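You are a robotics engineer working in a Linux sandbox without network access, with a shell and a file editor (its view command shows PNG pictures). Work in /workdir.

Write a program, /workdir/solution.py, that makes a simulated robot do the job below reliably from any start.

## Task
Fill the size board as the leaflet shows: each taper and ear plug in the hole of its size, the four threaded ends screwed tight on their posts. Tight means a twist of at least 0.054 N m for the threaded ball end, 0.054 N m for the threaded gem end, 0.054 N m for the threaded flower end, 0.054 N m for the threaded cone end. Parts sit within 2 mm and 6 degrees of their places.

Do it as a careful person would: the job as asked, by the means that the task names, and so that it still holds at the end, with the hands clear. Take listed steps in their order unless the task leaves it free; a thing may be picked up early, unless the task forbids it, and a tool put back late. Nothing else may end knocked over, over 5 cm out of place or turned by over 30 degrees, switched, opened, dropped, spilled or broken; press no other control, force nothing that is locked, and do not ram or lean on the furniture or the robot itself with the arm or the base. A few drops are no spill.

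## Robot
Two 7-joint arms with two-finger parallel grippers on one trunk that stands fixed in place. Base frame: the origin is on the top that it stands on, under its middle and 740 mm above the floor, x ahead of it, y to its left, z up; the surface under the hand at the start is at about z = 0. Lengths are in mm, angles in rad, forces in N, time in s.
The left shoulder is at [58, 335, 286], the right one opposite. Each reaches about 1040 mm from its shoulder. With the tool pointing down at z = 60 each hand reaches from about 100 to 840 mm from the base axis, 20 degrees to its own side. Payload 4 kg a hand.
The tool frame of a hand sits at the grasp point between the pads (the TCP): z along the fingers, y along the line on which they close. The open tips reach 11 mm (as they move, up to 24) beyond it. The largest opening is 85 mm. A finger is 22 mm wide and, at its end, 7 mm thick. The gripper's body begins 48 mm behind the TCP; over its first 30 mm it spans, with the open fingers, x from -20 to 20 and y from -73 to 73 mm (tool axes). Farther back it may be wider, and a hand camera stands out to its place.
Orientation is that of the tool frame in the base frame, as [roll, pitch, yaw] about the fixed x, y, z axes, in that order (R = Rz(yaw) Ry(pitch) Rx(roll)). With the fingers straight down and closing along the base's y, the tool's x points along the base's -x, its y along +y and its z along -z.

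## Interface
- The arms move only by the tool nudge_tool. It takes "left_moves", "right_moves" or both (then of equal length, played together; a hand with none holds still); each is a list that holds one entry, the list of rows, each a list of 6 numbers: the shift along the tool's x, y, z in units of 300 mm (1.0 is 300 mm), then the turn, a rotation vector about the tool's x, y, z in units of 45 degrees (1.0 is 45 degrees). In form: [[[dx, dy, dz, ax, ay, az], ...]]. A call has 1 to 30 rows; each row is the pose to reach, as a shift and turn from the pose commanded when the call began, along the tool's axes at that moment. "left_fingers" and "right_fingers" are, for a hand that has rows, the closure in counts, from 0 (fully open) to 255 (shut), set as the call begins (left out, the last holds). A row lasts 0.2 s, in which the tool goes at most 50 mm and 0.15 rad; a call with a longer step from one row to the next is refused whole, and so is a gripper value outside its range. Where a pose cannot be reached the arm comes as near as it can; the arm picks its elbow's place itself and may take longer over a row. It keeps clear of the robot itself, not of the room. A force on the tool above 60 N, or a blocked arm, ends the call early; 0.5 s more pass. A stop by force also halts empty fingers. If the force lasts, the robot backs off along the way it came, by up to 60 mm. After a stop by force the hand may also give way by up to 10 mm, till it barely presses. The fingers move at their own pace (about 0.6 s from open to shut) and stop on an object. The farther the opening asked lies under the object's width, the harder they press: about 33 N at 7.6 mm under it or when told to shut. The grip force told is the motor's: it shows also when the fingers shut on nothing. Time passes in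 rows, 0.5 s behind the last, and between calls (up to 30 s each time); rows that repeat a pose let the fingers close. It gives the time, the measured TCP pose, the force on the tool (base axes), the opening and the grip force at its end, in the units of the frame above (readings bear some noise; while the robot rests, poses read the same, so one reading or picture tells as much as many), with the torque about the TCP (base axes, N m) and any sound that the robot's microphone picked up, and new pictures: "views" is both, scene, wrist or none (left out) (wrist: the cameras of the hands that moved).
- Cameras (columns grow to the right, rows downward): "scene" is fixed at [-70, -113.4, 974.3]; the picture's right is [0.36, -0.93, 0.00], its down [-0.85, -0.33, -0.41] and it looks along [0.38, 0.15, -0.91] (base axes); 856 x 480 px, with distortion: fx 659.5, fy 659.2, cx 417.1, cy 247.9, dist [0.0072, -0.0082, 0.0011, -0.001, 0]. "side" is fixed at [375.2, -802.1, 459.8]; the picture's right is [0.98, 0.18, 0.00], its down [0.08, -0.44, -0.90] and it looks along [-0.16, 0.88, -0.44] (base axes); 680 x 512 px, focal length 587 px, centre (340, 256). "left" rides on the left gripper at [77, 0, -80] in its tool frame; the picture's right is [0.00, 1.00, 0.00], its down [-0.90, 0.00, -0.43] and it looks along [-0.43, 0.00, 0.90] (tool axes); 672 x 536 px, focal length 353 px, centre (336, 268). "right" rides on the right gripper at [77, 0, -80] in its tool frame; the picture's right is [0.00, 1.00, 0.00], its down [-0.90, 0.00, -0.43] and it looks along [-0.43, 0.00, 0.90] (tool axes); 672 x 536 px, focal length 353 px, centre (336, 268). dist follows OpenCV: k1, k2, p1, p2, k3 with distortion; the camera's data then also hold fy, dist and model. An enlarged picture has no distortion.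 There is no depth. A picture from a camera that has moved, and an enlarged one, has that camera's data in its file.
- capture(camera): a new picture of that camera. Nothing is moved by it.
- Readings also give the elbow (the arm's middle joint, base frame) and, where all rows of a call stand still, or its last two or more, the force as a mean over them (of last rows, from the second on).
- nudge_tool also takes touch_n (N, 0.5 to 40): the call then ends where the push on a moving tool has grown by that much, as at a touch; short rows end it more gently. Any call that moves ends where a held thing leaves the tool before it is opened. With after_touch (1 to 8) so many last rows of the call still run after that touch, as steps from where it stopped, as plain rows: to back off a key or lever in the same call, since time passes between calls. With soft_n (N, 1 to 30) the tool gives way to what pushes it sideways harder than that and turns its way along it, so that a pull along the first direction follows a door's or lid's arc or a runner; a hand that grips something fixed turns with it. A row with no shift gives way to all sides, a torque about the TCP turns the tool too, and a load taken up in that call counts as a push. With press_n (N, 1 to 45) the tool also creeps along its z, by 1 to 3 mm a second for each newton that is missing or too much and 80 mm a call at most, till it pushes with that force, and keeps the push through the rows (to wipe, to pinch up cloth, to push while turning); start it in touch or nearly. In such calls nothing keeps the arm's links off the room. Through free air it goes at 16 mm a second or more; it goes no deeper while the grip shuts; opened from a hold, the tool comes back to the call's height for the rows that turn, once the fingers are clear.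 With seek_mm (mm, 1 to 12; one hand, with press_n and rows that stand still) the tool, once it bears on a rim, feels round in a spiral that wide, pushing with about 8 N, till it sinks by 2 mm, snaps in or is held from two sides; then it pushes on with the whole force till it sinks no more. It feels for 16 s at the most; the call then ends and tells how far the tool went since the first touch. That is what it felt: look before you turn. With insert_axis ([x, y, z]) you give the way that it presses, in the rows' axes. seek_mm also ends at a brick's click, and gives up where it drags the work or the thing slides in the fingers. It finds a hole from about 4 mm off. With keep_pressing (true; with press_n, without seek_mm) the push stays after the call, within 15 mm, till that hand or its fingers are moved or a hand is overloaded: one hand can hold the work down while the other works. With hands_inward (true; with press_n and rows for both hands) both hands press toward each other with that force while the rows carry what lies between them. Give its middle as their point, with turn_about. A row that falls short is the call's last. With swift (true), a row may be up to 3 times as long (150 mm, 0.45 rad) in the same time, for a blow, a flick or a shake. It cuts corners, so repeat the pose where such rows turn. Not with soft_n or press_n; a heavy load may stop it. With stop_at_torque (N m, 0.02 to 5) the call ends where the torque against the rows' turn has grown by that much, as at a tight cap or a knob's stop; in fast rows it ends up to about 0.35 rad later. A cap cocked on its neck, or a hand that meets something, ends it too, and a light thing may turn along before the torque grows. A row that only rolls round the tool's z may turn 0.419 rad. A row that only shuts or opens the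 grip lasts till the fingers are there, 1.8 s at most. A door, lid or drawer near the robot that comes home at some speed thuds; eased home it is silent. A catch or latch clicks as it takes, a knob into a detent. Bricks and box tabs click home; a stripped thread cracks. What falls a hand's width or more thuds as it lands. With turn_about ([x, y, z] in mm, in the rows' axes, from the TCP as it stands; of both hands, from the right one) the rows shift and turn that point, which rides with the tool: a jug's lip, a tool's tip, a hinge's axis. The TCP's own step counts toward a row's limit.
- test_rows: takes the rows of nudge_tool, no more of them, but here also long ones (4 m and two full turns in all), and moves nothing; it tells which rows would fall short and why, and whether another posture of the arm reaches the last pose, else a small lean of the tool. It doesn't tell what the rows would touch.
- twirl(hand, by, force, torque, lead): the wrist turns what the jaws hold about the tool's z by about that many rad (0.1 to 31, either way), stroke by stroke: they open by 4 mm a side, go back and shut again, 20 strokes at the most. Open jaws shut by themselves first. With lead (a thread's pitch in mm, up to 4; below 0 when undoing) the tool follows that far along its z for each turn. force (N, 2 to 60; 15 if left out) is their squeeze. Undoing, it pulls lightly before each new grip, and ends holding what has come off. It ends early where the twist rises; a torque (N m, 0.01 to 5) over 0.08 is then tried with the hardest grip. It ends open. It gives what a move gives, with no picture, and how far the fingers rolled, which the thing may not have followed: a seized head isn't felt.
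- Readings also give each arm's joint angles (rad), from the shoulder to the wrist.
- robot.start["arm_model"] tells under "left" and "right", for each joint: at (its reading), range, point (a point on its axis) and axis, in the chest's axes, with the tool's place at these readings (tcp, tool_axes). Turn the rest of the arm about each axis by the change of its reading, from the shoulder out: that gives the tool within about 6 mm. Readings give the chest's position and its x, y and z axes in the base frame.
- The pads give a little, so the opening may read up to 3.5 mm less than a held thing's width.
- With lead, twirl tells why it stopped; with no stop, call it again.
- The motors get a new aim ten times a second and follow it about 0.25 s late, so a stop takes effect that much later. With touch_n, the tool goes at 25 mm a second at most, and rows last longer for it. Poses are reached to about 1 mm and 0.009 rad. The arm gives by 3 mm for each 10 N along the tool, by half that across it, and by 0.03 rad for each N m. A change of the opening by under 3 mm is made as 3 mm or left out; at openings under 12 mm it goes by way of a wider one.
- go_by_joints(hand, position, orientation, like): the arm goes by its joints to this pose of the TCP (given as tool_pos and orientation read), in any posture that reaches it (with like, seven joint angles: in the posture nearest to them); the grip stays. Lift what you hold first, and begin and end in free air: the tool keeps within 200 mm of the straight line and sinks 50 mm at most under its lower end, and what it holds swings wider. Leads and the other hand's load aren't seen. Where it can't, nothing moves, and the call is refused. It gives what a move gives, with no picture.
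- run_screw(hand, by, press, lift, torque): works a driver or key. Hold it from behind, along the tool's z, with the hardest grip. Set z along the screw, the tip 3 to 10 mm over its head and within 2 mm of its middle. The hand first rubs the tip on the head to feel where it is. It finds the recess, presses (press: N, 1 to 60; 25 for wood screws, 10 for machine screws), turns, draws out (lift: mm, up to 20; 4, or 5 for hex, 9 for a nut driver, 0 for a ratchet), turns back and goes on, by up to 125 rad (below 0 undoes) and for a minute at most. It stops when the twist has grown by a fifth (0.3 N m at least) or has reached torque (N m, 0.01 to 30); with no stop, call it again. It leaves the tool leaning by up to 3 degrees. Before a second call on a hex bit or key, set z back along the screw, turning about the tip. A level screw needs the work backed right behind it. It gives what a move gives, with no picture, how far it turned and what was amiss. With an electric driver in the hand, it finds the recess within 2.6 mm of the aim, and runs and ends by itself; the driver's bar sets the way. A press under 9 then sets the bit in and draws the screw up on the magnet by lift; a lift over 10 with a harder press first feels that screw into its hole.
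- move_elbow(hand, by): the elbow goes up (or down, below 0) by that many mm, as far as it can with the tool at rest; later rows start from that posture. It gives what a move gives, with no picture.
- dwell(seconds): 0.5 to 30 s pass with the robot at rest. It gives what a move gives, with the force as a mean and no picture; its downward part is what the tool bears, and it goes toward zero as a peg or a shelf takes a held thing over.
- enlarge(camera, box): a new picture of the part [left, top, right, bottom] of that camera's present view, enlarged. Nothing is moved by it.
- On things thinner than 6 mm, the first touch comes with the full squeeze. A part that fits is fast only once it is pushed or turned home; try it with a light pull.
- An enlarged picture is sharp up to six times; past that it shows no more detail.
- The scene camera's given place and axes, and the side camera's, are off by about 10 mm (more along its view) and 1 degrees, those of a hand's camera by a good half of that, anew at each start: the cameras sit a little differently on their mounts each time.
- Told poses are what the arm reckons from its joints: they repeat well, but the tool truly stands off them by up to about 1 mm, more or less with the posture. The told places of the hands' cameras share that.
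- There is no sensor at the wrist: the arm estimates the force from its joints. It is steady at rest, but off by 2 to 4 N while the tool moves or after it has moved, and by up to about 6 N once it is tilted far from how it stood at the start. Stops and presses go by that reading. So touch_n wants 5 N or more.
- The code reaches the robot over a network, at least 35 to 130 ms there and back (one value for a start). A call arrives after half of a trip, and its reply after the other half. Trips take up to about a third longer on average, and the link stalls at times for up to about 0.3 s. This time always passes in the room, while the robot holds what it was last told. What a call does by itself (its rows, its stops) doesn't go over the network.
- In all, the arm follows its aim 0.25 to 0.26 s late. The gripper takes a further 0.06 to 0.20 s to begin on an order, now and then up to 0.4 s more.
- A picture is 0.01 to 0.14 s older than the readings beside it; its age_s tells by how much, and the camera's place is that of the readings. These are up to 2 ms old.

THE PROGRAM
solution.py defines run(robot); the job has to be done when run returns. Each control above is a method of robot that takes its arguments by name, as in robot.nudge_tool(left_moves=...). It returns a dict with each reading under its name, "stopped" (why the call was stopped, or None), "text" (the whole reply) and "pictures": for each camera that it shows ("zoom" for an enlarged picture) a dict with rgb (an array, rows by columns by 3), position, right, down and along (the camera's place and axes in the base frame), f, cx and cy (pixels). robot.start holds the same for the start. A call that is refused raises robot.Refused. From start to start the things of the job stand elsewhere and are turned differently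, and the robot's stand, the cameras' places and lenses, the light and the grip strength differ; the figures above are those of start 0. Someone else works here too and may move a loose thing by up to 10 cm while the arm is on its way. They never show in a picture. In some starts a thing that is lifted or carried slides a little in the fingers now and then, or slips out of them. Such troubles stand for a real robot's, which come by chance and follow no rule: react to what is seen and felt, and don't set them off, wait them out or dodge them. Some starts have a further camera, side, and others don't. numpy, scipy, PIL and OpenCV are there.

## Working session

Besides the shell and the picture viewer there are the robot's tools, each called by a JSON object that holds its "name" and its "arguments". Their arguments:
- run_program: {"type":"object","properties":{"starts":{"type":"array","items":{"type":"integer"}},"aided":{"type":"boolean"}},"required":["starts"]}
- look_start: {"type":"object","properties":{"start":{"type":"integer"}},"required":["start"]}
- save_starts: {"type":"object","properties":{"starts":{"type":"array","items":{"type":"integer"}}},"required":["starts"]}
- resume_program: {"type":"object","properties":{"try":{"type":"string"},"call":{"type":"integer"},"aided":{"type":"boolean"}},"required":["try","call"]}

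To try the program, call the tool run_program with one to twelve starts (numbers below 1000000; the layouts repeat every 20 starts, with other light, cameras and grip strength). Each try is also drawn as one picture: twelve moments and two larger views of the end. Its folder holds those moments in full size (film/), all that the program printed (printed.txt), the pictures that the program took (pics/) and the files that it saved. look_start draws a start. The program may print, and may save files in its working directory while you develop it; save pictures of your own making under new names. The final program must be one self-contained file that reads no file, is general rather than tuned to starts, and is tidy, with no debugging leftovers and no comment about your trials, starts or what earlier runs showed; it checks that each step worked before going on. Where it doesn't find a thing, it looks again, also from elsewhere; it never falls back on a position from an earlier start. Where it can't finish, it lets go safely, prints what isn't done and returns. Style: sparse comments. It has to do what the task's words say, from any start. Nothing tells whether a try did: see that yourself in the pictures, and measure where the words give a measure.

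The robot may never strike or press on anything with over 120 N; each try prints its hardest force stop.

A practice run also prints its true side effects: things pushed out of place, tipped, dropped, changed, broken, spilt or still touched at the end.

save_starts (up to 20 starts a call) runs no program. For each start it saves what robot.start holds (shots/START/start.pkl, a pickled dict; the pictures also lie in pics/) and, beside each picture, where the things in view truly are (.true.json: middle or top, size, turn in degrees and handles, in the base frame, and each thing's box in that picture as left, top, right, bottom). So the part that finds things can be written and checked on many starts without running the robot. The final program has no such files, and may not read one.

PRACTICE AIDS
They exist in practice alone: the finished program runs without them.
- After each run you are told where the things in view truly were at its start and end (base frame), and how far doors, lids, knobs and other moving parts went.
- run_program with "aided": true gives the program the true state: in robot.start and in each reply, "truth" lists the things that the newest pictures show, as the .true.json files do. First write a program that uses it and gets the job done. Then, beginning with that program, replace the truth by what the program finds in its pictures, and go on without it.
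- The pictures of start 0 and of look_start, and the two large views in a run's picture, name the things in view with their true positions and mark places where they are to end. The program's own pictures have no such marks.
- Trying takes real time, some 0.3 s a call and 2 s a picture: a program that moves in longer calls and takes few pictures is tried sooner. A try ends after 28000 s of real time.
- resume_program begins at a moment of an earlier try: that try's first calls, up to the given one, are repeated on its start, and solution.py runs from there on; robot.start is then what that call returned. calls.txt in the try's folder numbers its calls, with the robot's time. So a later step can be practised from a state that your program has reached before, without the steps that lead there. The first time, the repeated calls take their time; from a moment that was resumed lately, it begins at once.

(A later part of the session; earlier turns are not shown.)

{"name": "run_program", "arguments": {"starts": [1001,1026,1048,1073,1094,1115,1136,1160]}}

```text
start 1001: the program ran to its end; ended at 25551 s after 7649 calls; force stops 77, the hardest at 95 N; side effects: none; picture: runs/024_start1001/film.png
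truly, at the start (base frame, mm): stretching taper middle [371.0, 211.0, 37.0], turned -91.0 degrees; stone ear plug middle [198.0, -276.0, 7.0], turned -90.0 degrees; stretching taper middle [420.0, 232.0, 38.0], turned -91.0 degrees; stone ear plug middle [162.0, -300.0, 10.0], turned 168.0 degrees; stretching taper middle [370.0, 166.0, 40.0], turned -91.0 degrees; stone ear plug middle [131.0, -248.0, 10.0], turned -43.0 degrees; stretching taper middle [417.0, 142.0, 41.0], turned -91.0 degrees; stone ear plug middle [164.0, -171.0, 10.0], turned -82.0 degrees; stretching taper middle [230.0, 241.0, 39.0], turned -7.0 degrees; stone ear plug middle [180.0, -55.0, 10.0], turned -57.0 degrees; threaded ball end middle [395.0, -305.0, 7.0], turned 30.0 degrees; threaded gem end middle [410.0, -236.0, 8.0], turned 102.0 degrees; threaded flower end middle [146.0, -134.0, 7.0], turned -171.0 degrees; threaded cone end middle [360.0, -465.0, 6.0], turned 176.0 degrees; leaflet middle [551.0, -123.0, 133.0], turned -92.0 degrees; suede tassel middle [649.0, 250.0, 305.0], turned -86.0 degrees
truly, at the end (base frame, mm): stretching taper middle [372.0, 212.0, 37.0], turned -91.0 degrees; stone ear plug middle [251.0, 106.0, 7.0], turned 67.0 degrees; stretching taper middle [420.0, 233.0, 38.0], turned -91.0 degrees; stone ear plug middle [263.0, 180.0, 8.0], turned -80.0 degrees; stretching taper middle [363.0, 193.0, 24.0], turned -175.0 degrees; stone ear plug middle [391.0, 151.0, 24.0], turned -86.0 degrees; stretching taper middle [419.0, 143.0, 41.0], turned -91.0 degrees; stone ear plug middle [248.0, 153.0, 10.0], turned 28.0 degrees; stretching taper middle [230.0, 241.0, 39.0], turned -7.0 degrees; stone ear plug middle [309.0, -164.0, 24.0], turned -161.0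 degrees; threaded ball end middle [263.0, 53.0, 7.0], turned 99.0 degrees; threaded gem end middle [250.0, -55.0, 34.0], turned 172.0 degrees; threaded flower end middle [250.0, 152.0, 27.0], turned -36.0 degrees; threaded cone end middle [250.0, -155.0, 37.0], turned -165.0 degrees; pompom keyring middle [649.0, -500.0, 309.0], turned -89.0 degrees; suede tassel middle [650.0, 340.0, 305.0], turned -96.0 degrees
th the 18 mm taper: it isn't found.
REFUSED it found no way there; nothing moved
REFUSED it found no way there; nothing moved
REFUSED it found no way there; nothing moved
REFUSED it found no way there; nothing moved
REFUSED it found no way there; nothing moved
REFUSED it found no way there; nothing moved
REFUSED it found no way there; nothing moved
REFUSED it found no way there; nothing moved
Setback with the 18 mm taper: it was elsewhere.
Setback with the 18 mm taper: it isn't found.
Setback with the 20 mm taper: it isn't found.
REFUSED it found no way there; nothing moved
Setback with the 20 mm taper: it isn't found.
Setback with the 12 mm ear plug: it was elsewhere.
Setback with the 12 mm ear plug: it isn't found.
Setback with the 12 mm ear plug: it isn't found.
Setback with the 14 mm ear plug: it isn't found.
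REFUSED it found no way there; nothing moved
Setback with the 14 mm ear plug: it isn't found.
Setback with the 16 mm ear plug: it isn't found.
Setback with the 16 mm ear plug: it was elsewhere.
Setback with the 16 mm ear plug: it isn't found.
Setback with the 18 mm ear plug: it isn't found.
REFUSED it found no way there; nothing moved
Setback with the 18 mm ear plug: it isn't found.
Setback with the threaded ball end: it isn't found.
REFUSED it found no way there; nothing moved
Setback with the threaded ball end: it isn't found.
Setback with the threaded flower end: it was elsewhere.
REFUSED it found no way there; nothing moved
REFUSED it found no way there; nothing moved
REFUSED it found no way there; nothing moved
REFUSED it found no way there; nothing moved
REFUSED it found no way there; nothing moved
REFUSED it found no way there; nothing moved
Setback with the threaded flower end: it was elsewhere.
Setback with the threaded flower end: it isn't found.
Setback with the threaded flower end: it was elsewhere.
Setback with the threaded flower end: it was elsewhere.
Setback with the threaded flower end: it was elsewhere.
Not done: the 12 mm taper (it isn't found).
Not done: the 14 mm taper (it isn't found).
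Not done: the 16 mm taper (it isn't found).
Not done: the 18 mm taper (it isn't found).
Not done: the 20 mm taper (it isn't found).
Not done: the 12 mm ear plug (it isn't found).
Not done: the 14 mm ear plug (it isn't found).
Not done: the 16 mm ear plug (it isn't found).
Not done: the 18 mm ear plug (it isn't found).
Not done: the threaded ball end (it isn't found).
Not done: the threaded flower end (it was elsewhere).
END real 12383 cpu 4290

start 1026: the program ran to its end; ended at 2903 s after 1254 calls; force stops 0; side effects: none; picture: runs/024_start1026/film.png
truly, at the start (base frame, mm): stretching taper middle [251.0, 157.0, 37.0], turned -107.0 degrees; stone ear plug middle [119.0, -266.0, 10.0], turned 158.0 degrees; stretching taper middle [303.0, 164.0, 38.0], turned -107.0 degrees; stone ear plug middle [124.0, -200.0, 10.0], turned 103.0 degrees; stretching taper middle [237.0, 114.0, 40.0], turned -107.0 degrees; stone ear plug middle [30.0, -412.0, 10.0], turned 2.0 degrees; stretching taper middle [276.0, 78.0, 41.0], turned -107.0 degrees; stone ear plug middle [416.0, -465.0, 10.0], turned -69.0 degrees; stretching taper middle [175.0, 32.0, 39.0], turned 2.0 degrees; stone ear plug middle [389.0, 51.0, 10.0], turned 110.0 degrees; threaded ball end middle [307.0, -475.0, 7.0], turned 57.0 degrees; threaded gem end middle [181.0, -375.0, 8.0], turned -58.0 degrees; threaded flower end middle [503.0, -397.0, 7.0], turned 180.0 degrees; threaded cone end middle [109.0, -497.0, 6.0], turned -56.0 degrees; suede tassel middle [649.0, 200.0, 305.0], turned -86.0 degrees; suede tassel middle [649.0, 290.0, 305.0], turned -91.0 degrees
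truly, at the end (base frame, mm): stretching taper middle [356.0, -47.0, 47.0], turned -163.0 degrees; stone ear plug middle [309.0, -47.0, 24.0], turned 50.0 degrees; stretching taper middle [356.0, -89.0, 48.0], turned -166.0 degrees; stone ear plug middle [309.0, -89.0, 24.0], turned -77.0 degrees; stretching taper middle [356.0, -131.0, 50.0], turned -162.0 degrees; stone ear plug middle [309.0, -131.0, 24.0], turned -163.0 degrees; stretching taper middle [356.0, -173.0, 51.0], turned -155.0 degrees; stone ear plug middle [309.0, -172.0, 24.0], turned 53.0 degrees; stretching taper middle [356.0, -215.0, 53.0], turned -42.0 degrees; stone ear plug middle [309.0, -215.0, 24.0], turned -76.0 degrees; threaded ball end middle [250.0, -56.0, 37.0], turned -27.0 degrees; threaded gem end middle [250.0, -106.0, 34.0], turned -94.0 degrees; threaded flower end middle [251.0, -156.0, 33.0], turned -101.0 degrees; threaded cone end middle [250.0, -206.0, 37.0], turned -154.0 degrees; pompom keyring middle [649.0, -460.0, 309.0], turned -94.0 degrees; pompom keyring middle [649.0, -550.0, 309.0], turned -89.0 degrees
DROP 12 mm ear plug [157. -69. 110.]
Setback with the 12 mm ear plug: dropped for practice.
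Setback with the 12 mm ear plug: it was elsewhere.
DROP 14 mm ear plug [ 126. -194.  109.]
Setback with the 14 mm ear plug: dropped for practice.
Setback with the 14 mm ear plug: it was elsewhere.
REFUSED it found no way there; nothing moved
REFUSED it found no way there; nothing moved
REFUSED it found no way there; nothing moved
REFUSED it found no way there; nothing moved
Setback with the 14 mm ear plug: the right arm found no way.
DROP threaded cone end [ 130. -119.  110.]
Setback with the threaded cone end: dropped for practice.
Setback with the threaded cone end: the threaded cone end doesn't go in.
Setback with the threaded cone end: the threaded cone end isn't where it was.
END real 1620 cpu 146

start 1048: the program ran to its end; ended at 4448 s after 1845 calls; force stops 0; side effects: none; picture: runs/024_start1048/film.png
truly, at the start (base frame, mm): stretching taper middle [198.0, 324.0, 37.0], turned -104.0 degrees; stone ear plug middle [133.0, -40.0, 10.0], turned 147.0 degrees; stretching taper middle [250.0, 334.0, 38.0], turned -104.0 degrees; stone ear plug middle [142.0, -325.0, 10.0], turned 3.0 degrees; stretching taper middle [187.0, 280.0, 40.0], turned -104.0 degrees; stone ear plug middle [44.0, -171.0, 10.0], turned 120.0 degrees; stretching taper middle [228.0, 247.0, 41.0], turned -104.0 degrees; stone ear plug middle [400.0, -152.0, 19.0], turned 95.0 degrees; stretching taper middle [321.0, 437.0, 39.0], turned 144.0 degrees; stone ear plug middle [147.0, 101.0, 10.0], turned -180.0 degrees; threaded ball end middle [346.0, -76.0, 7.0], turned 18.0 degrees; threaded gem end middle [130.0, 64.0, 8.0], turned -34.0 degrees; threaded flower end middle [420.0, -73.0, 7.0], turned 109.0 degrees; threaded cone end middle [263.0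, -88.0, 6.0], turned -70.0 degrees; suede tassel middle [649.0, 400.0, 305.0], turned -86.0 degrees; suede tassel middle [649.0, 490.0, 305.0], turned -91.0 degrees
truly, at the end (base frame, mm): stretching taper middle [356.0, 154.0, 47.0], turned 50.0 degrees; stone ear plug middle [309.0, 154.0, 24.0], turned -67.0 degrees; stretching taper middle [356.0, 112.0, 48.0], turned -154.0 degrees; stone ear plug middle [309.0, 112.0, 24.0], turned -56.0 degrees; stretching taper middle [356.0, 70.0, 50.0], turned -168.0 degrees; stone ear plug middle [309.0, 70.0, 24.0], turned -84.0 degrees; stretching taper middle [356.0, 28.0, 51.0], turned -45.0 degrees; stone ear plug middle [309.0, 28.0, 24.0], turned 178.0 degrees; stretching taper middle [356.0, -14.0, 53.0], turned 84.0 degrees; stone ear plug middle [309.0, -14.0, 24.0], turned -48.0 degrees; threaded ball end middle [250.0, 145.0, 37.0], turned 110.0 degrees; threaded gem end middle [250.0, 95.0, 34.0], turned -94.0 degrees; threaded flower end middle [250.0, 44.0, 33.0], turned -161.0 degrees; threaded cone end middle [250.0, -5.0, 37.0], turned -45.0 degrees; pompom keyring middle [649.0, -440.0, 309.0], turned -84.0 degrees; suede tassel middle [649.0, 490.0, 305.0], turned -91.0 degrees
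REFUSED it found no way there; nothing moved
REFUSED it found no way there; nothing moved
REFUSED it found no way there; nothing moved
REFUSED it found no way there; nothing moved
Setback with the 12 mm taper: the right arm found no way.
REFUSED it found no way there; nothing moved
REFUSED it found no way there; nothing moved
REFUSED it found no way there; nothing moved
REFUSED it found no way there; nothing moved
Setback with the 12 mm taper: the right arm found no way.
REFUSED it found no way there; nothing moved
REFUSED it found no way there; nothing moved
REFUSED it found no way there; nothing moved
REFUSED it found no way there; nothing moved
Setback with the 12 mm taper: the right arm found no way.
DROP 14 mm taper [378. 100. 109.]
Setback with the 14 mm taper: dropped for practice.
Setback with the 14 mm taper: it was elsewhere.
DROP 18 mm taper [344.  28. 110.]
Setback with the 18 mm taper: dropped for practice.
Setback with the 18 mm taper: it was elsewhere.
Setback with the 18 mm taper: the 18 mm taper isn't where it was.
Setback with the 18 mm taper: it was elsewhere.
DROP 14 mm ear plug [311. 112. 110.]
Setback with the 14 mm ear plug: dropped for practice.
Setback with the 14 mm ear plug: it was elsewhere.
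DROP threaded ball end [262. 150. 110.]
Setback with the threaded ball end: dropped for practice.
Setback with the threaded ball end: it was elsewhere.
DROP threaded flower end [284.  46. 110.]
Setback with the threaded flower end: dropped for practice.
Setback with the threaded flower end: it was elsewhere.
DROP threaded cone end [249. -28. 110.]
Setback with the threaded cone end: dropped for practice.
Setback with the threaded cone end: it was elsewhere.
END real 2177 cpu 276

start 1073: the program ran to its end; ended at 3741 s after 1563 calls; force stops 0; side effects: none; picture: runs/024_start1073/film.png
truly, at the start (base frame, mm): stretching taper middle [238.0, 335.0, 37.0], turned -92.0 degrees; stretching taper middle [286.0, 356.0, 38.0], turned -92.0 degrees; stone ear plug middle [407.0, -152.0, 10.0], turned -78.0 degrees; stretching taper middle [236.0, 290.0, 40.0], turned -92.0 degrees; stone ear plug middle [198.0, -58.0, 10.0], turned -159.0 degrees; stretching taper middle [284.0, 266.0, 41.0], turned -92.0 degrees; stone ear plug middle [122.0, 36.0, 10.0], turned -170.0 degrees; stretching taper middle [417.0, -13.0, 39.0], turned -6.0 degrees; stone ear plug middle [357.0, -239.0, 19.0], turned -37.0 degrees; threaded ball end middle [157.0, -120.0, 7.0], turned 37.0 degrees; threaded gem end middle [181.0, -206.0, 8.0], turned -21.0 degrees; threaded flower end middle [189.0, 37.0, 7.0], turned 124.0 degrees; threaded cone end middle [175.0, -13.0, 6.0], turned 43.0 degrees; suede tassel middle [649.0, 400.0, 305.0], turned -86.0 degrees; suede tassel middle [649.0, 490.0, 305.0], turned -91.0 degrees; pompom keyring middle [649.0, -260.0, 309.0], turned -94.0 degrees
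truly, at the end (base frame, mm): stretching taper middle [356.0, 154.0, 47.0], turned 147.0 degrees; stone ear plug middle [309.0, 153.0, 24.0], turned -149.0 degrees; stretching taper middle [356.0, 112.0, 48.0], turned -146.0 degrees; stone ear plug middle [308.0, 112.0, 24.0], turned 61.0 degrees; stretching taper middle [356.0, 70.0, 50.0], turned -128.0 degrees; stone ear plug middle [308.0, 70.0, 24.0], turned -77.0 degrees; stretching taper middle [356.0, 28.0, 51.0], turned -110.0 degrees; stone ear plug middle [309.0, 28.0, 24.0], turned 48.0 degrees; stretching taper middle [355.0, -14.0, 53.0], turned -91.0 degrees; stone ear plug middle [308.0, -14.0, 24.0], turned -5.0 degrees; threaded ball end middle [249.0, 145.0, 37.0], turned 155.0 degrees; threaded gem end middle [249.0, 95.0, 34.0], turned 166.0 degrees; threaded flower end middle [249.0, 44.0, 33.0], turned 151.0 degrees; threaded cone end middle [249.0, -5.0, 37.0], turned -85.0 degrees; pompom keyring middle [649.0, -440.0, 309.0], turned -84.0 degrees; suede tassel middle [649.0, 490.0, 305.0], turned -91.0 degrees
DROP 12 mm taper [237. 332. 109.]
Setback with the 12 mm taper: dropped for practice.
DROP 14 mm taper [391. 468. 111.]
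Setback with the 14 mm taper: dropped for practice.
Setback with the 14 mm taper: it was elsewhere.
DROP 12 mm ear plug [127. 149. 109.]
Setback with the 12 mm ear plug: dropped for practice.
Setback with the 12 mm ear plug: it was elsewhere.
Setback with the threaded ball end: stopped (left hand): the held thing left the tool; the commanded pose is now the measured one.
Setback with the threaded ball end: it was elsewhere.
DROP threaded gem end [245.  97. 110.]
Setback with the threaded gem end: dropped for practice.
Setback with the threaded gem end: it was elsewhere.
DROP threaded cone end [223.   9. 110.]
Setback with the threaded cone end: dropped for practice.
Setback with the threaded cone end: it was elsewhere.
Setback with the threaded cone end: stopped (left hand): the held thing left the tool; the commanded pose is now the measured one.
Setback with the threaded cone end: it was elsewhere.
END real 1933 cpu 207

start 1094: the program ran to its end; ended at 6141 s after 2441 calls; force stops 0; side effects: none; picture: runs/024_start1094/film.png
truly, at the start (base frame, mm): stretching taper middle [268.0, 238.0, 37.0], turned -92.0 degrees; stone ear plug middle [229.0, -328.0, 19.0], turned 90.0 degrees; stretching taper middle [317.0, 259.0, 38.0], turned -92.0 degrees; stone ear plug middle [198.0, -235.0, 8.0], turned -90.0 degrees; stretching taper middle [267.0, 193.0, 40.0], turned -92.0 degrees; stone ear plug middle [432.0, -70.0, 10.0], turned -24.0 degrees; stretching taper middle [314.0, 170.0, 41.0], turned -92.0 degrees; stone ear plug middle [303.0, -392.0, 10.0], turned 105.0 degrees; stretching taper middle [146.0, 14.0, 39.0], turned -165.0 degrees; stone ear plug middle [48.0, -168.0, 10.0], turned 153.0 degrees; threaded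 ball end middle [135.0, -147.0, 7.0], turned 176.0 degrees; threaded gem end middle [201.0, -186.0, 7.0], turned -74.0 degrees; threaded flower end middle [243.0, -252.0, 16.0], turned -64.0 degrees; threaded cone end middle [139.0, -335.0, 6.0], turned 131.0 degrees; pompom keyring middle [649.0, -360.0, 309.0], turned -94.0 degrees; pompom keyring middle [649.0, -450.0, 309.0], turned -89.0 degrees
truly, at the end (base frame, mm): stretching taper middle [369.0, 46.0, 47.0], turned -10.0 degrees; stone ear plug middle [321.0, 44.0, 24.0], turned 30.0 degrees; stretching taper middle [370.0, 4.0, 48.0], turned -137.0 degrees; stone ear plug middle [323.0, 2.0, 24.0], turned -167.0 degrees; stretching taper middle [372.0, -38.0, 50.0], turned -23.0 degrees; stone ear plug middle [325.0, -40.0, 24.0], turned -62.0 degrees; stretching taper middle [374.0, -80.0, 51.0], turned -144.0 degrees; stone ear plug middle [328.0, -82.0, 24.0], turned -54.0 degrees; stretching taper middle [376.0, -122.0, 53.0], turned -122.0 degrees; stone ear plug middle [329.0, -124.0, 24.0], turned -145.0 degrees; threaded ball end middle [263.0, 32.0, 37.0], turned -78.0 degrees; threaded gem end middle [265.0, -18.0, 34.0], turned 29.0 degrees; threaded flower end middle [268.0, -68.0, 33.0], turned -54.0 degrees; threaded cone end middle [270.0, -118.0, 37.0], turned 44.0 degrees; pompom keyring middle [649.0, -540.0, 309.0], turned -84.0 degrees; pompom keyring middle [649.0, -450.0, 309.0], turned -89.0 degrees
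110.]
Setback with the 14 mm ear plug: dropped for practice.
Setback with the 14 mm ear plug: it was elsewhere.
REFUSED it found no way there; nothing moved
Setback with the 14 mm ear plug: the 14 mm ear plug doesn't go in.
DROP 20 mm ear plug [  77. -175.  110.]
Setback with the 20 mm ear plug: dropped for practice.
Setback with the 20 mm ear plug: it was elsewhere.
REFUSED it found no way there; nothing moved
REFUSED it found no way there; nothing moved
REFUSED it found no way there; nothing moved
Setback with the threaded ball end: the threaded ball end doesn't get tight.
Setback with the threaded ball end: it was elsewhere.
Setback with the threaded ball end: stopped in row 4 (left hand): the force on the tool changed by as much as was asked; the commanded pose now lies on the row's line, as far along as the tool got.
DROP threaded ball end [436. 340. 111.]
Setback with the threaded ball end: dropped for practice.
Setback with the threaded ball end: it was elsewhere.
Setback with the threaded ball end: it was elsewhere.
Setback with the threaded ball end: no grasp gets at the threaded ball end.
Setback with the threaded ball end: no grasp gets at the threaded ball end.
Setback with the threaded ball end: the fingers didn't get hold of the threaded ball end.
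Setback with the threaded ball end: it was elsewhere.
Setback with the threaded ball end: stopped in row 6 (left hand): the force on the tool changed by as much as was asked; the commanded pose now lies on the row's line, as far along as the tool got.
Setback with the threaded ball end: stopped in row 6 (left hand): the force on the tool changed by as much as was asked; the commanded pose now lies on the row's line, as far along as the tool got.
Setback with the threaded ball end: stopped in row 6 (left hand): the force on the tool changed by as much as was asked; the commanded pose now lies on the row's line, as far along as the tool got.
Setback with the threaded ball end: stopped in row 6 (left hand): the force on the tool changed by as much as was asked; the commanded pose now lies on the row's line, as far along as the tool got.
Setback with the threaded ball end: it was elsewhere.
Setback with the threaded cone end: the arm fell short.
Setback with the 12 mm taper: it was elsewhere.
Setback with the 12 mm taper: stopped in row 2 (left hand): the force on the tool changed by as much as was asked; the commanded pose now lies on the row's line, as far along as the tool got.
END real 2899 cpu 440

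start 1115: the program ran to its end; ended at 5154 s after 2031 calls; force stops 0; side effects: none; picture: runs/024_start1115/film.png
truly, at the start (base frame, mm): stretching taper middle [272.0, 311.0, 37.0], turned -78.0 degrees; stone ear plug middle [157.0, -6.0, 10.0], turned -135.0 degrees; stretching taper middle [315.0, 342.0, 38.0], turned -78.0 degrees; stone ear plug middle [159.0, 249.0, 10.0], turned 63.0 degrees; stretching taper middle [282.0, 267.0, 40.0], turned -78.0 degrees; stone ear plug middle [144.0, -103.0, 10.0], turned 1.0 degrees; stretching taper middle [333.0, 254.0, 41.0], turned -78.0 degrees; stone ear plug middle [199.0, -44.0, 10.0], turned -105.0 degrees; stretching taper middle [184.0, 403.0, 39.0], turned 116.0 degrees; stone ear plug middle [433.0, -196.0, 10.0], turned -62.0 degrees; threaded ball end middle [285.0, -286.0, 7.0], turned 45.0 degrees; threaded gem end middle [156.0, 73.0, 8.0], turned 70.0 degrees; threaded flower end middle [54.0, -126.0, 7.0], turned 103.0 degrees; threaded cone end middle [278.0, -189.0, 16.0], turned 115.0 degrees; suede tassel middle [649.0, 400.0, 305.0], turned -86.0 degrees; suede tassel middle [649.0, 490.0, 305.0], turned -91.0 degrees
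truly, at the end (base frame, mm): stretching taper middle [356.0, 154.0, 47.0], turned 146.0 degrees; stone ear plug middle [309.0, 154.0, 24.0], turned 130.0 degrees; stretching taper middle [356.0, 112.0, 48.0], turned -124.0 degrees; stone ear plug middle [309.0, 112.0, 24.0], turned -71.0 degrees; stretching taper middle [356.0, 70.0, 50.0], turned -117.0 degrees; stone ear plug middle [309.0, 70.0, 24.0], turned -75.0 degrees; stretching taper middle [356.0, 28.0, 51.0], turned -39.0 degrees; stone ear plug middle [309.0, 28.0, 24.0], turned 44.0 degrees; stretching taper middle [356.0, -14.0, 53.0], turned -91.0 degrees; stone ear plug middle [309.0, -14.0, 24.0], turned -70.0 degrees; threaded ball end middle [250.0, 145.0, 37.0], turned -162.0 degrees; threaded gem end middle [250.0, 95.0, 34.0], turned 58.0 degrees; threaded flower end middle [249.0, 44.0, 33.0], turned 118.0 degrees; threaded cone end middle [250.0, -5.0, 37.0], turned 126.0 degrees; pompom keyring middle [649.0, -440.0, 309.0], turned -84.0 degrees; suede tassel middle [649.0, 490.0, 305.0], turned -91.0 degrees
DROP 12 mm taper [310. 306. 110.]
Setback with the 12 mm taper: dropped for practice.
DROP 18 mm taper [350.  64. 111.]
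Setback with the 18 mm taper: dropped for practice.
Setback with the 20 mm taper: the 20 mm taper slipped out.
Setback with the 20 mm taper: it was elsewhere.
Setback with the 20 mm taper: stopped (left hand): the held thing left the tool; the commanded pose is now the measured one.
Setback with the 20 mm taper: it isn't found.
Setback with the 20 mm taper: it was elsewhere.
Setback with the 20 mm taper: it was elsewhere.
Setback with the 20 mm taper: the 20 mm taper isn't where it was.
DROP 20 mm taper [367. -30. 110.]
Setback with the 20 mm taper: dropped for practice.
Setback with the 20 mm taper: it was elsewhere.
Setback with the 20 mm taper: stopped (right hand): the held thing left the tool; the commanded pose is now the measured one.
Setback with the 20 mm taper: it was elsewhere.
DROP 12 mm ear plug [146. 135. 110.]
Setback with the 12 mm ear plug: dropped for practice.
Setback with the 12 mm ear plug: it was elsewhere.
DROP 16 mm ear plug [274.  51. 110.]
Setback with the 16 mm ear plug: dropped for practice.
Setback with the 16 mm ear plug: it was elsewhere.
DROP 18 mm ear plug [214. -18. 110.]
Setback with the 18 mm ear plug: dropped for practice.
Setback with the 18 mm ear plug: it was elsewhere.
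Setback with the threaded ball end: stopped (left hand): the held thing left the tool; the commanded pose is now the measured one.
Setback with the threaded ball end: it was elsewhere.
Setback with the threaded cone end: the threaded cone end isn't where it was.
Setback with the 20 mm taper: the 20 mm taper isn't where it was.
END real 2478 cpu 386

start 1136: the program ran to its end; ended at 4604 s after 1894 calls; force stops 0; side effects: none; picture: runs/024_start1136/film.png
truly, at the start (base frame, mm): stretching taper middle [284.0, 354.0, 37.0], turned -77.0 degrees; stone ear plug middle [133.0, -8.0, 10.0], turned -134.0 degrees; stretching taper middle [326.0, 386.0, 38.0], turned -77.0 degrees; stone ear plug middle [269.0, -139.0, 19.0], turned 89.0 degrees; stretching taper middle [294.0, 310.0, 40.0], turned -77.0 degrees; stone ear plug middle [196.0, -251.0, 10.0], turned -7.0 degrees; stretching taper middle [346.0, 299.0, 41.0], turned -77.0 degrees; stone ear plug middle [123.0, 30.0, 10.0], turned 82.0 degrees; stretching taper middle [155.0, 266.0, 39.0], turned 58.0 degrees; stone ear plug middle [427.0, -224.0, 10.0], turned -140.0 degrees; threaded ball end middle [45.0, -219.0, 7.0], turned 87.0 degrees; threaded gem end middle [420.0, -98.0, 8.0], turned -87.0 degrees; threaded flower end middle [205.0, -80.0, 16.0], turned 12.0 degrees; threaded cone end middle [128.0, 214.0, 6.0], turned -174.0 degrees; suede tassel middle [599.0, 450.0, 305.0], turned -86.0 degrees; leaflet middle [541.0, 163.0, 133.0], turned -92.0 degrees
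truly, at the end (base frame, mm): stretching taper middle [306.0, 204.0, 47.0], turned 156.0 degrees; stone ear plug middle [259.0, 204.0, 24.0], turned -97.0 degrees; stretching taper middle [306.0, 162.0, 48.0], turned -128.0 degrees; stone ear plug middle [259.0, 162.0, 24.0], turned -165.0 degrees; stretching taper middle [306.0, 120.0, 50.0], turned -125.0 degrees; stone ear plug middle [259.0, 120.0, 24.0], turned 124.0 degrees; stretching taper middle [306.0, 78.0, 51.0], turned -146.0 degrees; stone ear plug middle [259.0, 78.0, 24.0], turned 117.0 degrees; stretching taper middle [306.0, 36.0, 53.0], turned 165.0 degrees; stone ear plug middle [259.0, 36.0, 24.0], turned -156.0 degrees; threaded ball end middle [200.0, 195.0, 37.0], turned -70.0 degrees; threaded gem end middle [200.0, 145.0, 34.0], turned -25.0 degrees; threaded flower end middle [199.0, 96.0, 33.0], turned 29.0 degrees; threaded cone end middle [200.0, 45.0, 37.0], turned -26.0 degrees; suede tassel middle [599.0, 540.0, 305.0], turned -91.0 degrees; suede tassel middle [599.0, 450.0, 305.0], turned -86.0 degrees
DROP 12 mm taper [117. 138. 110.]
Setback with the 12 mm taper: dropped for practice.
Setback with the 12 mm taper: stopped (left hand): the held thing left the tool; the commanded pose is now the measured one.
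Setback with the 12 mm taper: it was elsewhere.
REFUSED it found no way there; nothing moved
REFUSED it found no way there; nothing moved
REFUSED it found no way there; nothing moved
REFUSED it found no way there; nothing moved
Setback with the 12 mm taper: the left arm found no way.
DROP 18 mm taper [343.  82. 110.]
Setback with the 18 mm taper: dropped for practice.
Setback with the 18 mm taper: it was elsewhere.
DROP 20 mm taper [317.  74. 109.]
Setback with the 20 mm taper: dropped for practice.
Setback with the 20 mm taper: it was elsewhere.
Setback with the 20 mm ear plug: stopped (right hand): the held thing left the tool; the commanded pose is now the measured one.
DROP threaded ball end [203. 181. 110.]
Setback with the threaded ball end: dropped for practice.
Setback with the threaded ball end: it was elsewhere.
Setback with the threaded cone end: stopped (left hand): the held thing left the tool; the commanded pose is now the measured one.
Setback with the threaded cone end: it was elsewhere.
Setback with the threaded cone end: stopped (right hand): the held thing left the tool; the commanded pose is now the measured one.
Setback with the threaded cone end: it was elsewhere.
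REFUSED it found no way there; nothing moved
REFUSED it found no way there; nothing moved
REFUSED it found no way there; nothing moved
END real 2273 cpu 310

start 1160: the program ran to its end; ended at 30 s after 20 calls; force stops 0; side effects: none; picture: runs/024_start1160/film.png
truly, at the start (base frame, mm): stretching taper middle [259.0, 261.0, 37.0], turned -101.0 degrees; stone ear plug middle [156.0, -213.0, 19.0], turned -93.0 degrees; stretching taper middle [311.0, 273.0, 38.0], turned -101.0 degrees; stone ear plug middle [416.0, -242.0, 10.0], turned 41.0 degrees; stretching taper middle [251.0, 216.0, 40.0], turned -101.0 degrees; stone ear plug middle [95.0, -123.0, 10.0], turned 100.0 degrees; stretching taper middle [293.0, 185.0, 41.0], turned -101.0 degrees; stone ear plug middle [94.0, 23.0, 10.0], turned -86.0 degrees; stretching taper middle [306.0, 375.0, 39.0], turned -107.0 degrees; stone ear plug middle [360.0, -39.0, 10.0], turned -171.0 degrees; threaded ball end middle [266.0, -377.0, 7.0], turned -106.0 degrees; threaded gem end middle [133.0, -35.0, 8.0], turned -20.0 degrees; threaded flower end middle [229.0, -251.0, 16.0], turned 164.0 degrees; threaded cone end middle [367.0, 23.0, 6.0], turned 89.0 degrees; pompom keyring middle [599.0, -310.0, 309.0], turned -94.0 degrees; leaflet middle [504.0, -4.0, 133.0], turned -91.0 degrees
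truly, at the end (base frame, mm): stretching taper middle [259.0, 261.0, 37.0], turned -101.0 degrees; stone ear plug middle [156.0, -213.0, 19.0], turned -93.0 degrees; stretching taper middle [311.0, 273.0, 38.0], turned -101.0 degrees; stone ear plug middle [416.0, -242.0, 10.0], turned 41.0 degrees; stretching taper middle [251.0, 216.0, 40.0], turned -101.0 degrees; stone ear plug middle [95.0, -123.0, 10.0], turned 100.0 degrees; stretching taper middle [293.0, 185.0, 41.0], turned -101.0 degrees; stone ear plug middle [94.0, 23.0, 10.0], turned -86.0 degrees; stretching taper middle [306.0, 375.0, 39.0], turned -107.0 degrees; stone ear plug middle [360.0, -39.0, 10.0], turned -171.0 degrees; threaded ball end middle [266.0, -377.0, 7.0], turned -106.0 degrees; threaded gem end middle [133.0, -35.0, 8.0], turned -20.0 degrees; threaded flower end middle [229.0, -251.0, 16.0], turned 164.0 degrees; threaded cone end middle [367.0, 23.0, 6.0], turned 89.0 degrees; pompom keyring middle [599.0, -310.0, 309.0], turned -94.0 degrees; suede tassel middle [599.0, 350.0, 305.0], turned -86.0 degrees
Looking again: the board isn't found.
Looking again: the board isn't found.
Looking again: the board isn't found.
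Stopped: the board isn't found.
Not done: the 12 mm taper (not seen at its place).
Not done: the 14 mm taper (not seen at its place).
Not done: the 16 mm taper (not seen at its place).
Not done: the 18 mm taper (not seen at its place).
Not done: the 20 mm taper (not seen at its place).
Not done: the 12 mm ear plug (not seen at its place).
Not done: the 14 mm ear plug (not seen at its place).
Not done: the 16 mm ear plug (not seen at its place).
Not done: the 18 mm ear plug (not seen at its place).
Not done: the 20 mm ear plug (not seen at its place).
Not done: the threaded ball end (not seen at its place).
Not done: the threaded gem end (not seen at its place).
Not done: the threaded flower end (not seen at its place).
Not done: the threaded cone end (not seen at its place).
END real 24 cpu 9
```

```bash
cd /workdir; ls; ls runs | tail -30; wc -l src/*.py; cat DROP
```

```text
DROP
__pycache__
all_truth.txt
bak
build.sh
data.py
debug_tail.py
devlib.py
kin.py
lib.py
mont.py
ortho.py
pics
runs
shots
solution.py
src
start0
tmp
017_start16
018_start16
019_start16
020_start16
021_start20
021_start26
022_start17
022_start18
022_start19
022_start21
022_start27
022_start28
022_start33
022_start34
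023_start142
023_start263
023_start384
023_start405
023_start529
023_start650
023_start771
023_start892
024_start1001
024_start1026
024_start1048
024_start1073
024_start1094
024_start1115
024_start1136
024_start1160
   119 src/10_base.py
   327 src/20_arm.py
   111 src/30_parts.py
   152 src/40_view.py
    97 src/50_board.py
   193 src/55_room.py
   256 src/60_find.py
   226 src/70_plan.py
   159 src/80_scout.py
   306 src/90_job.py
  1946 total
0.3
```

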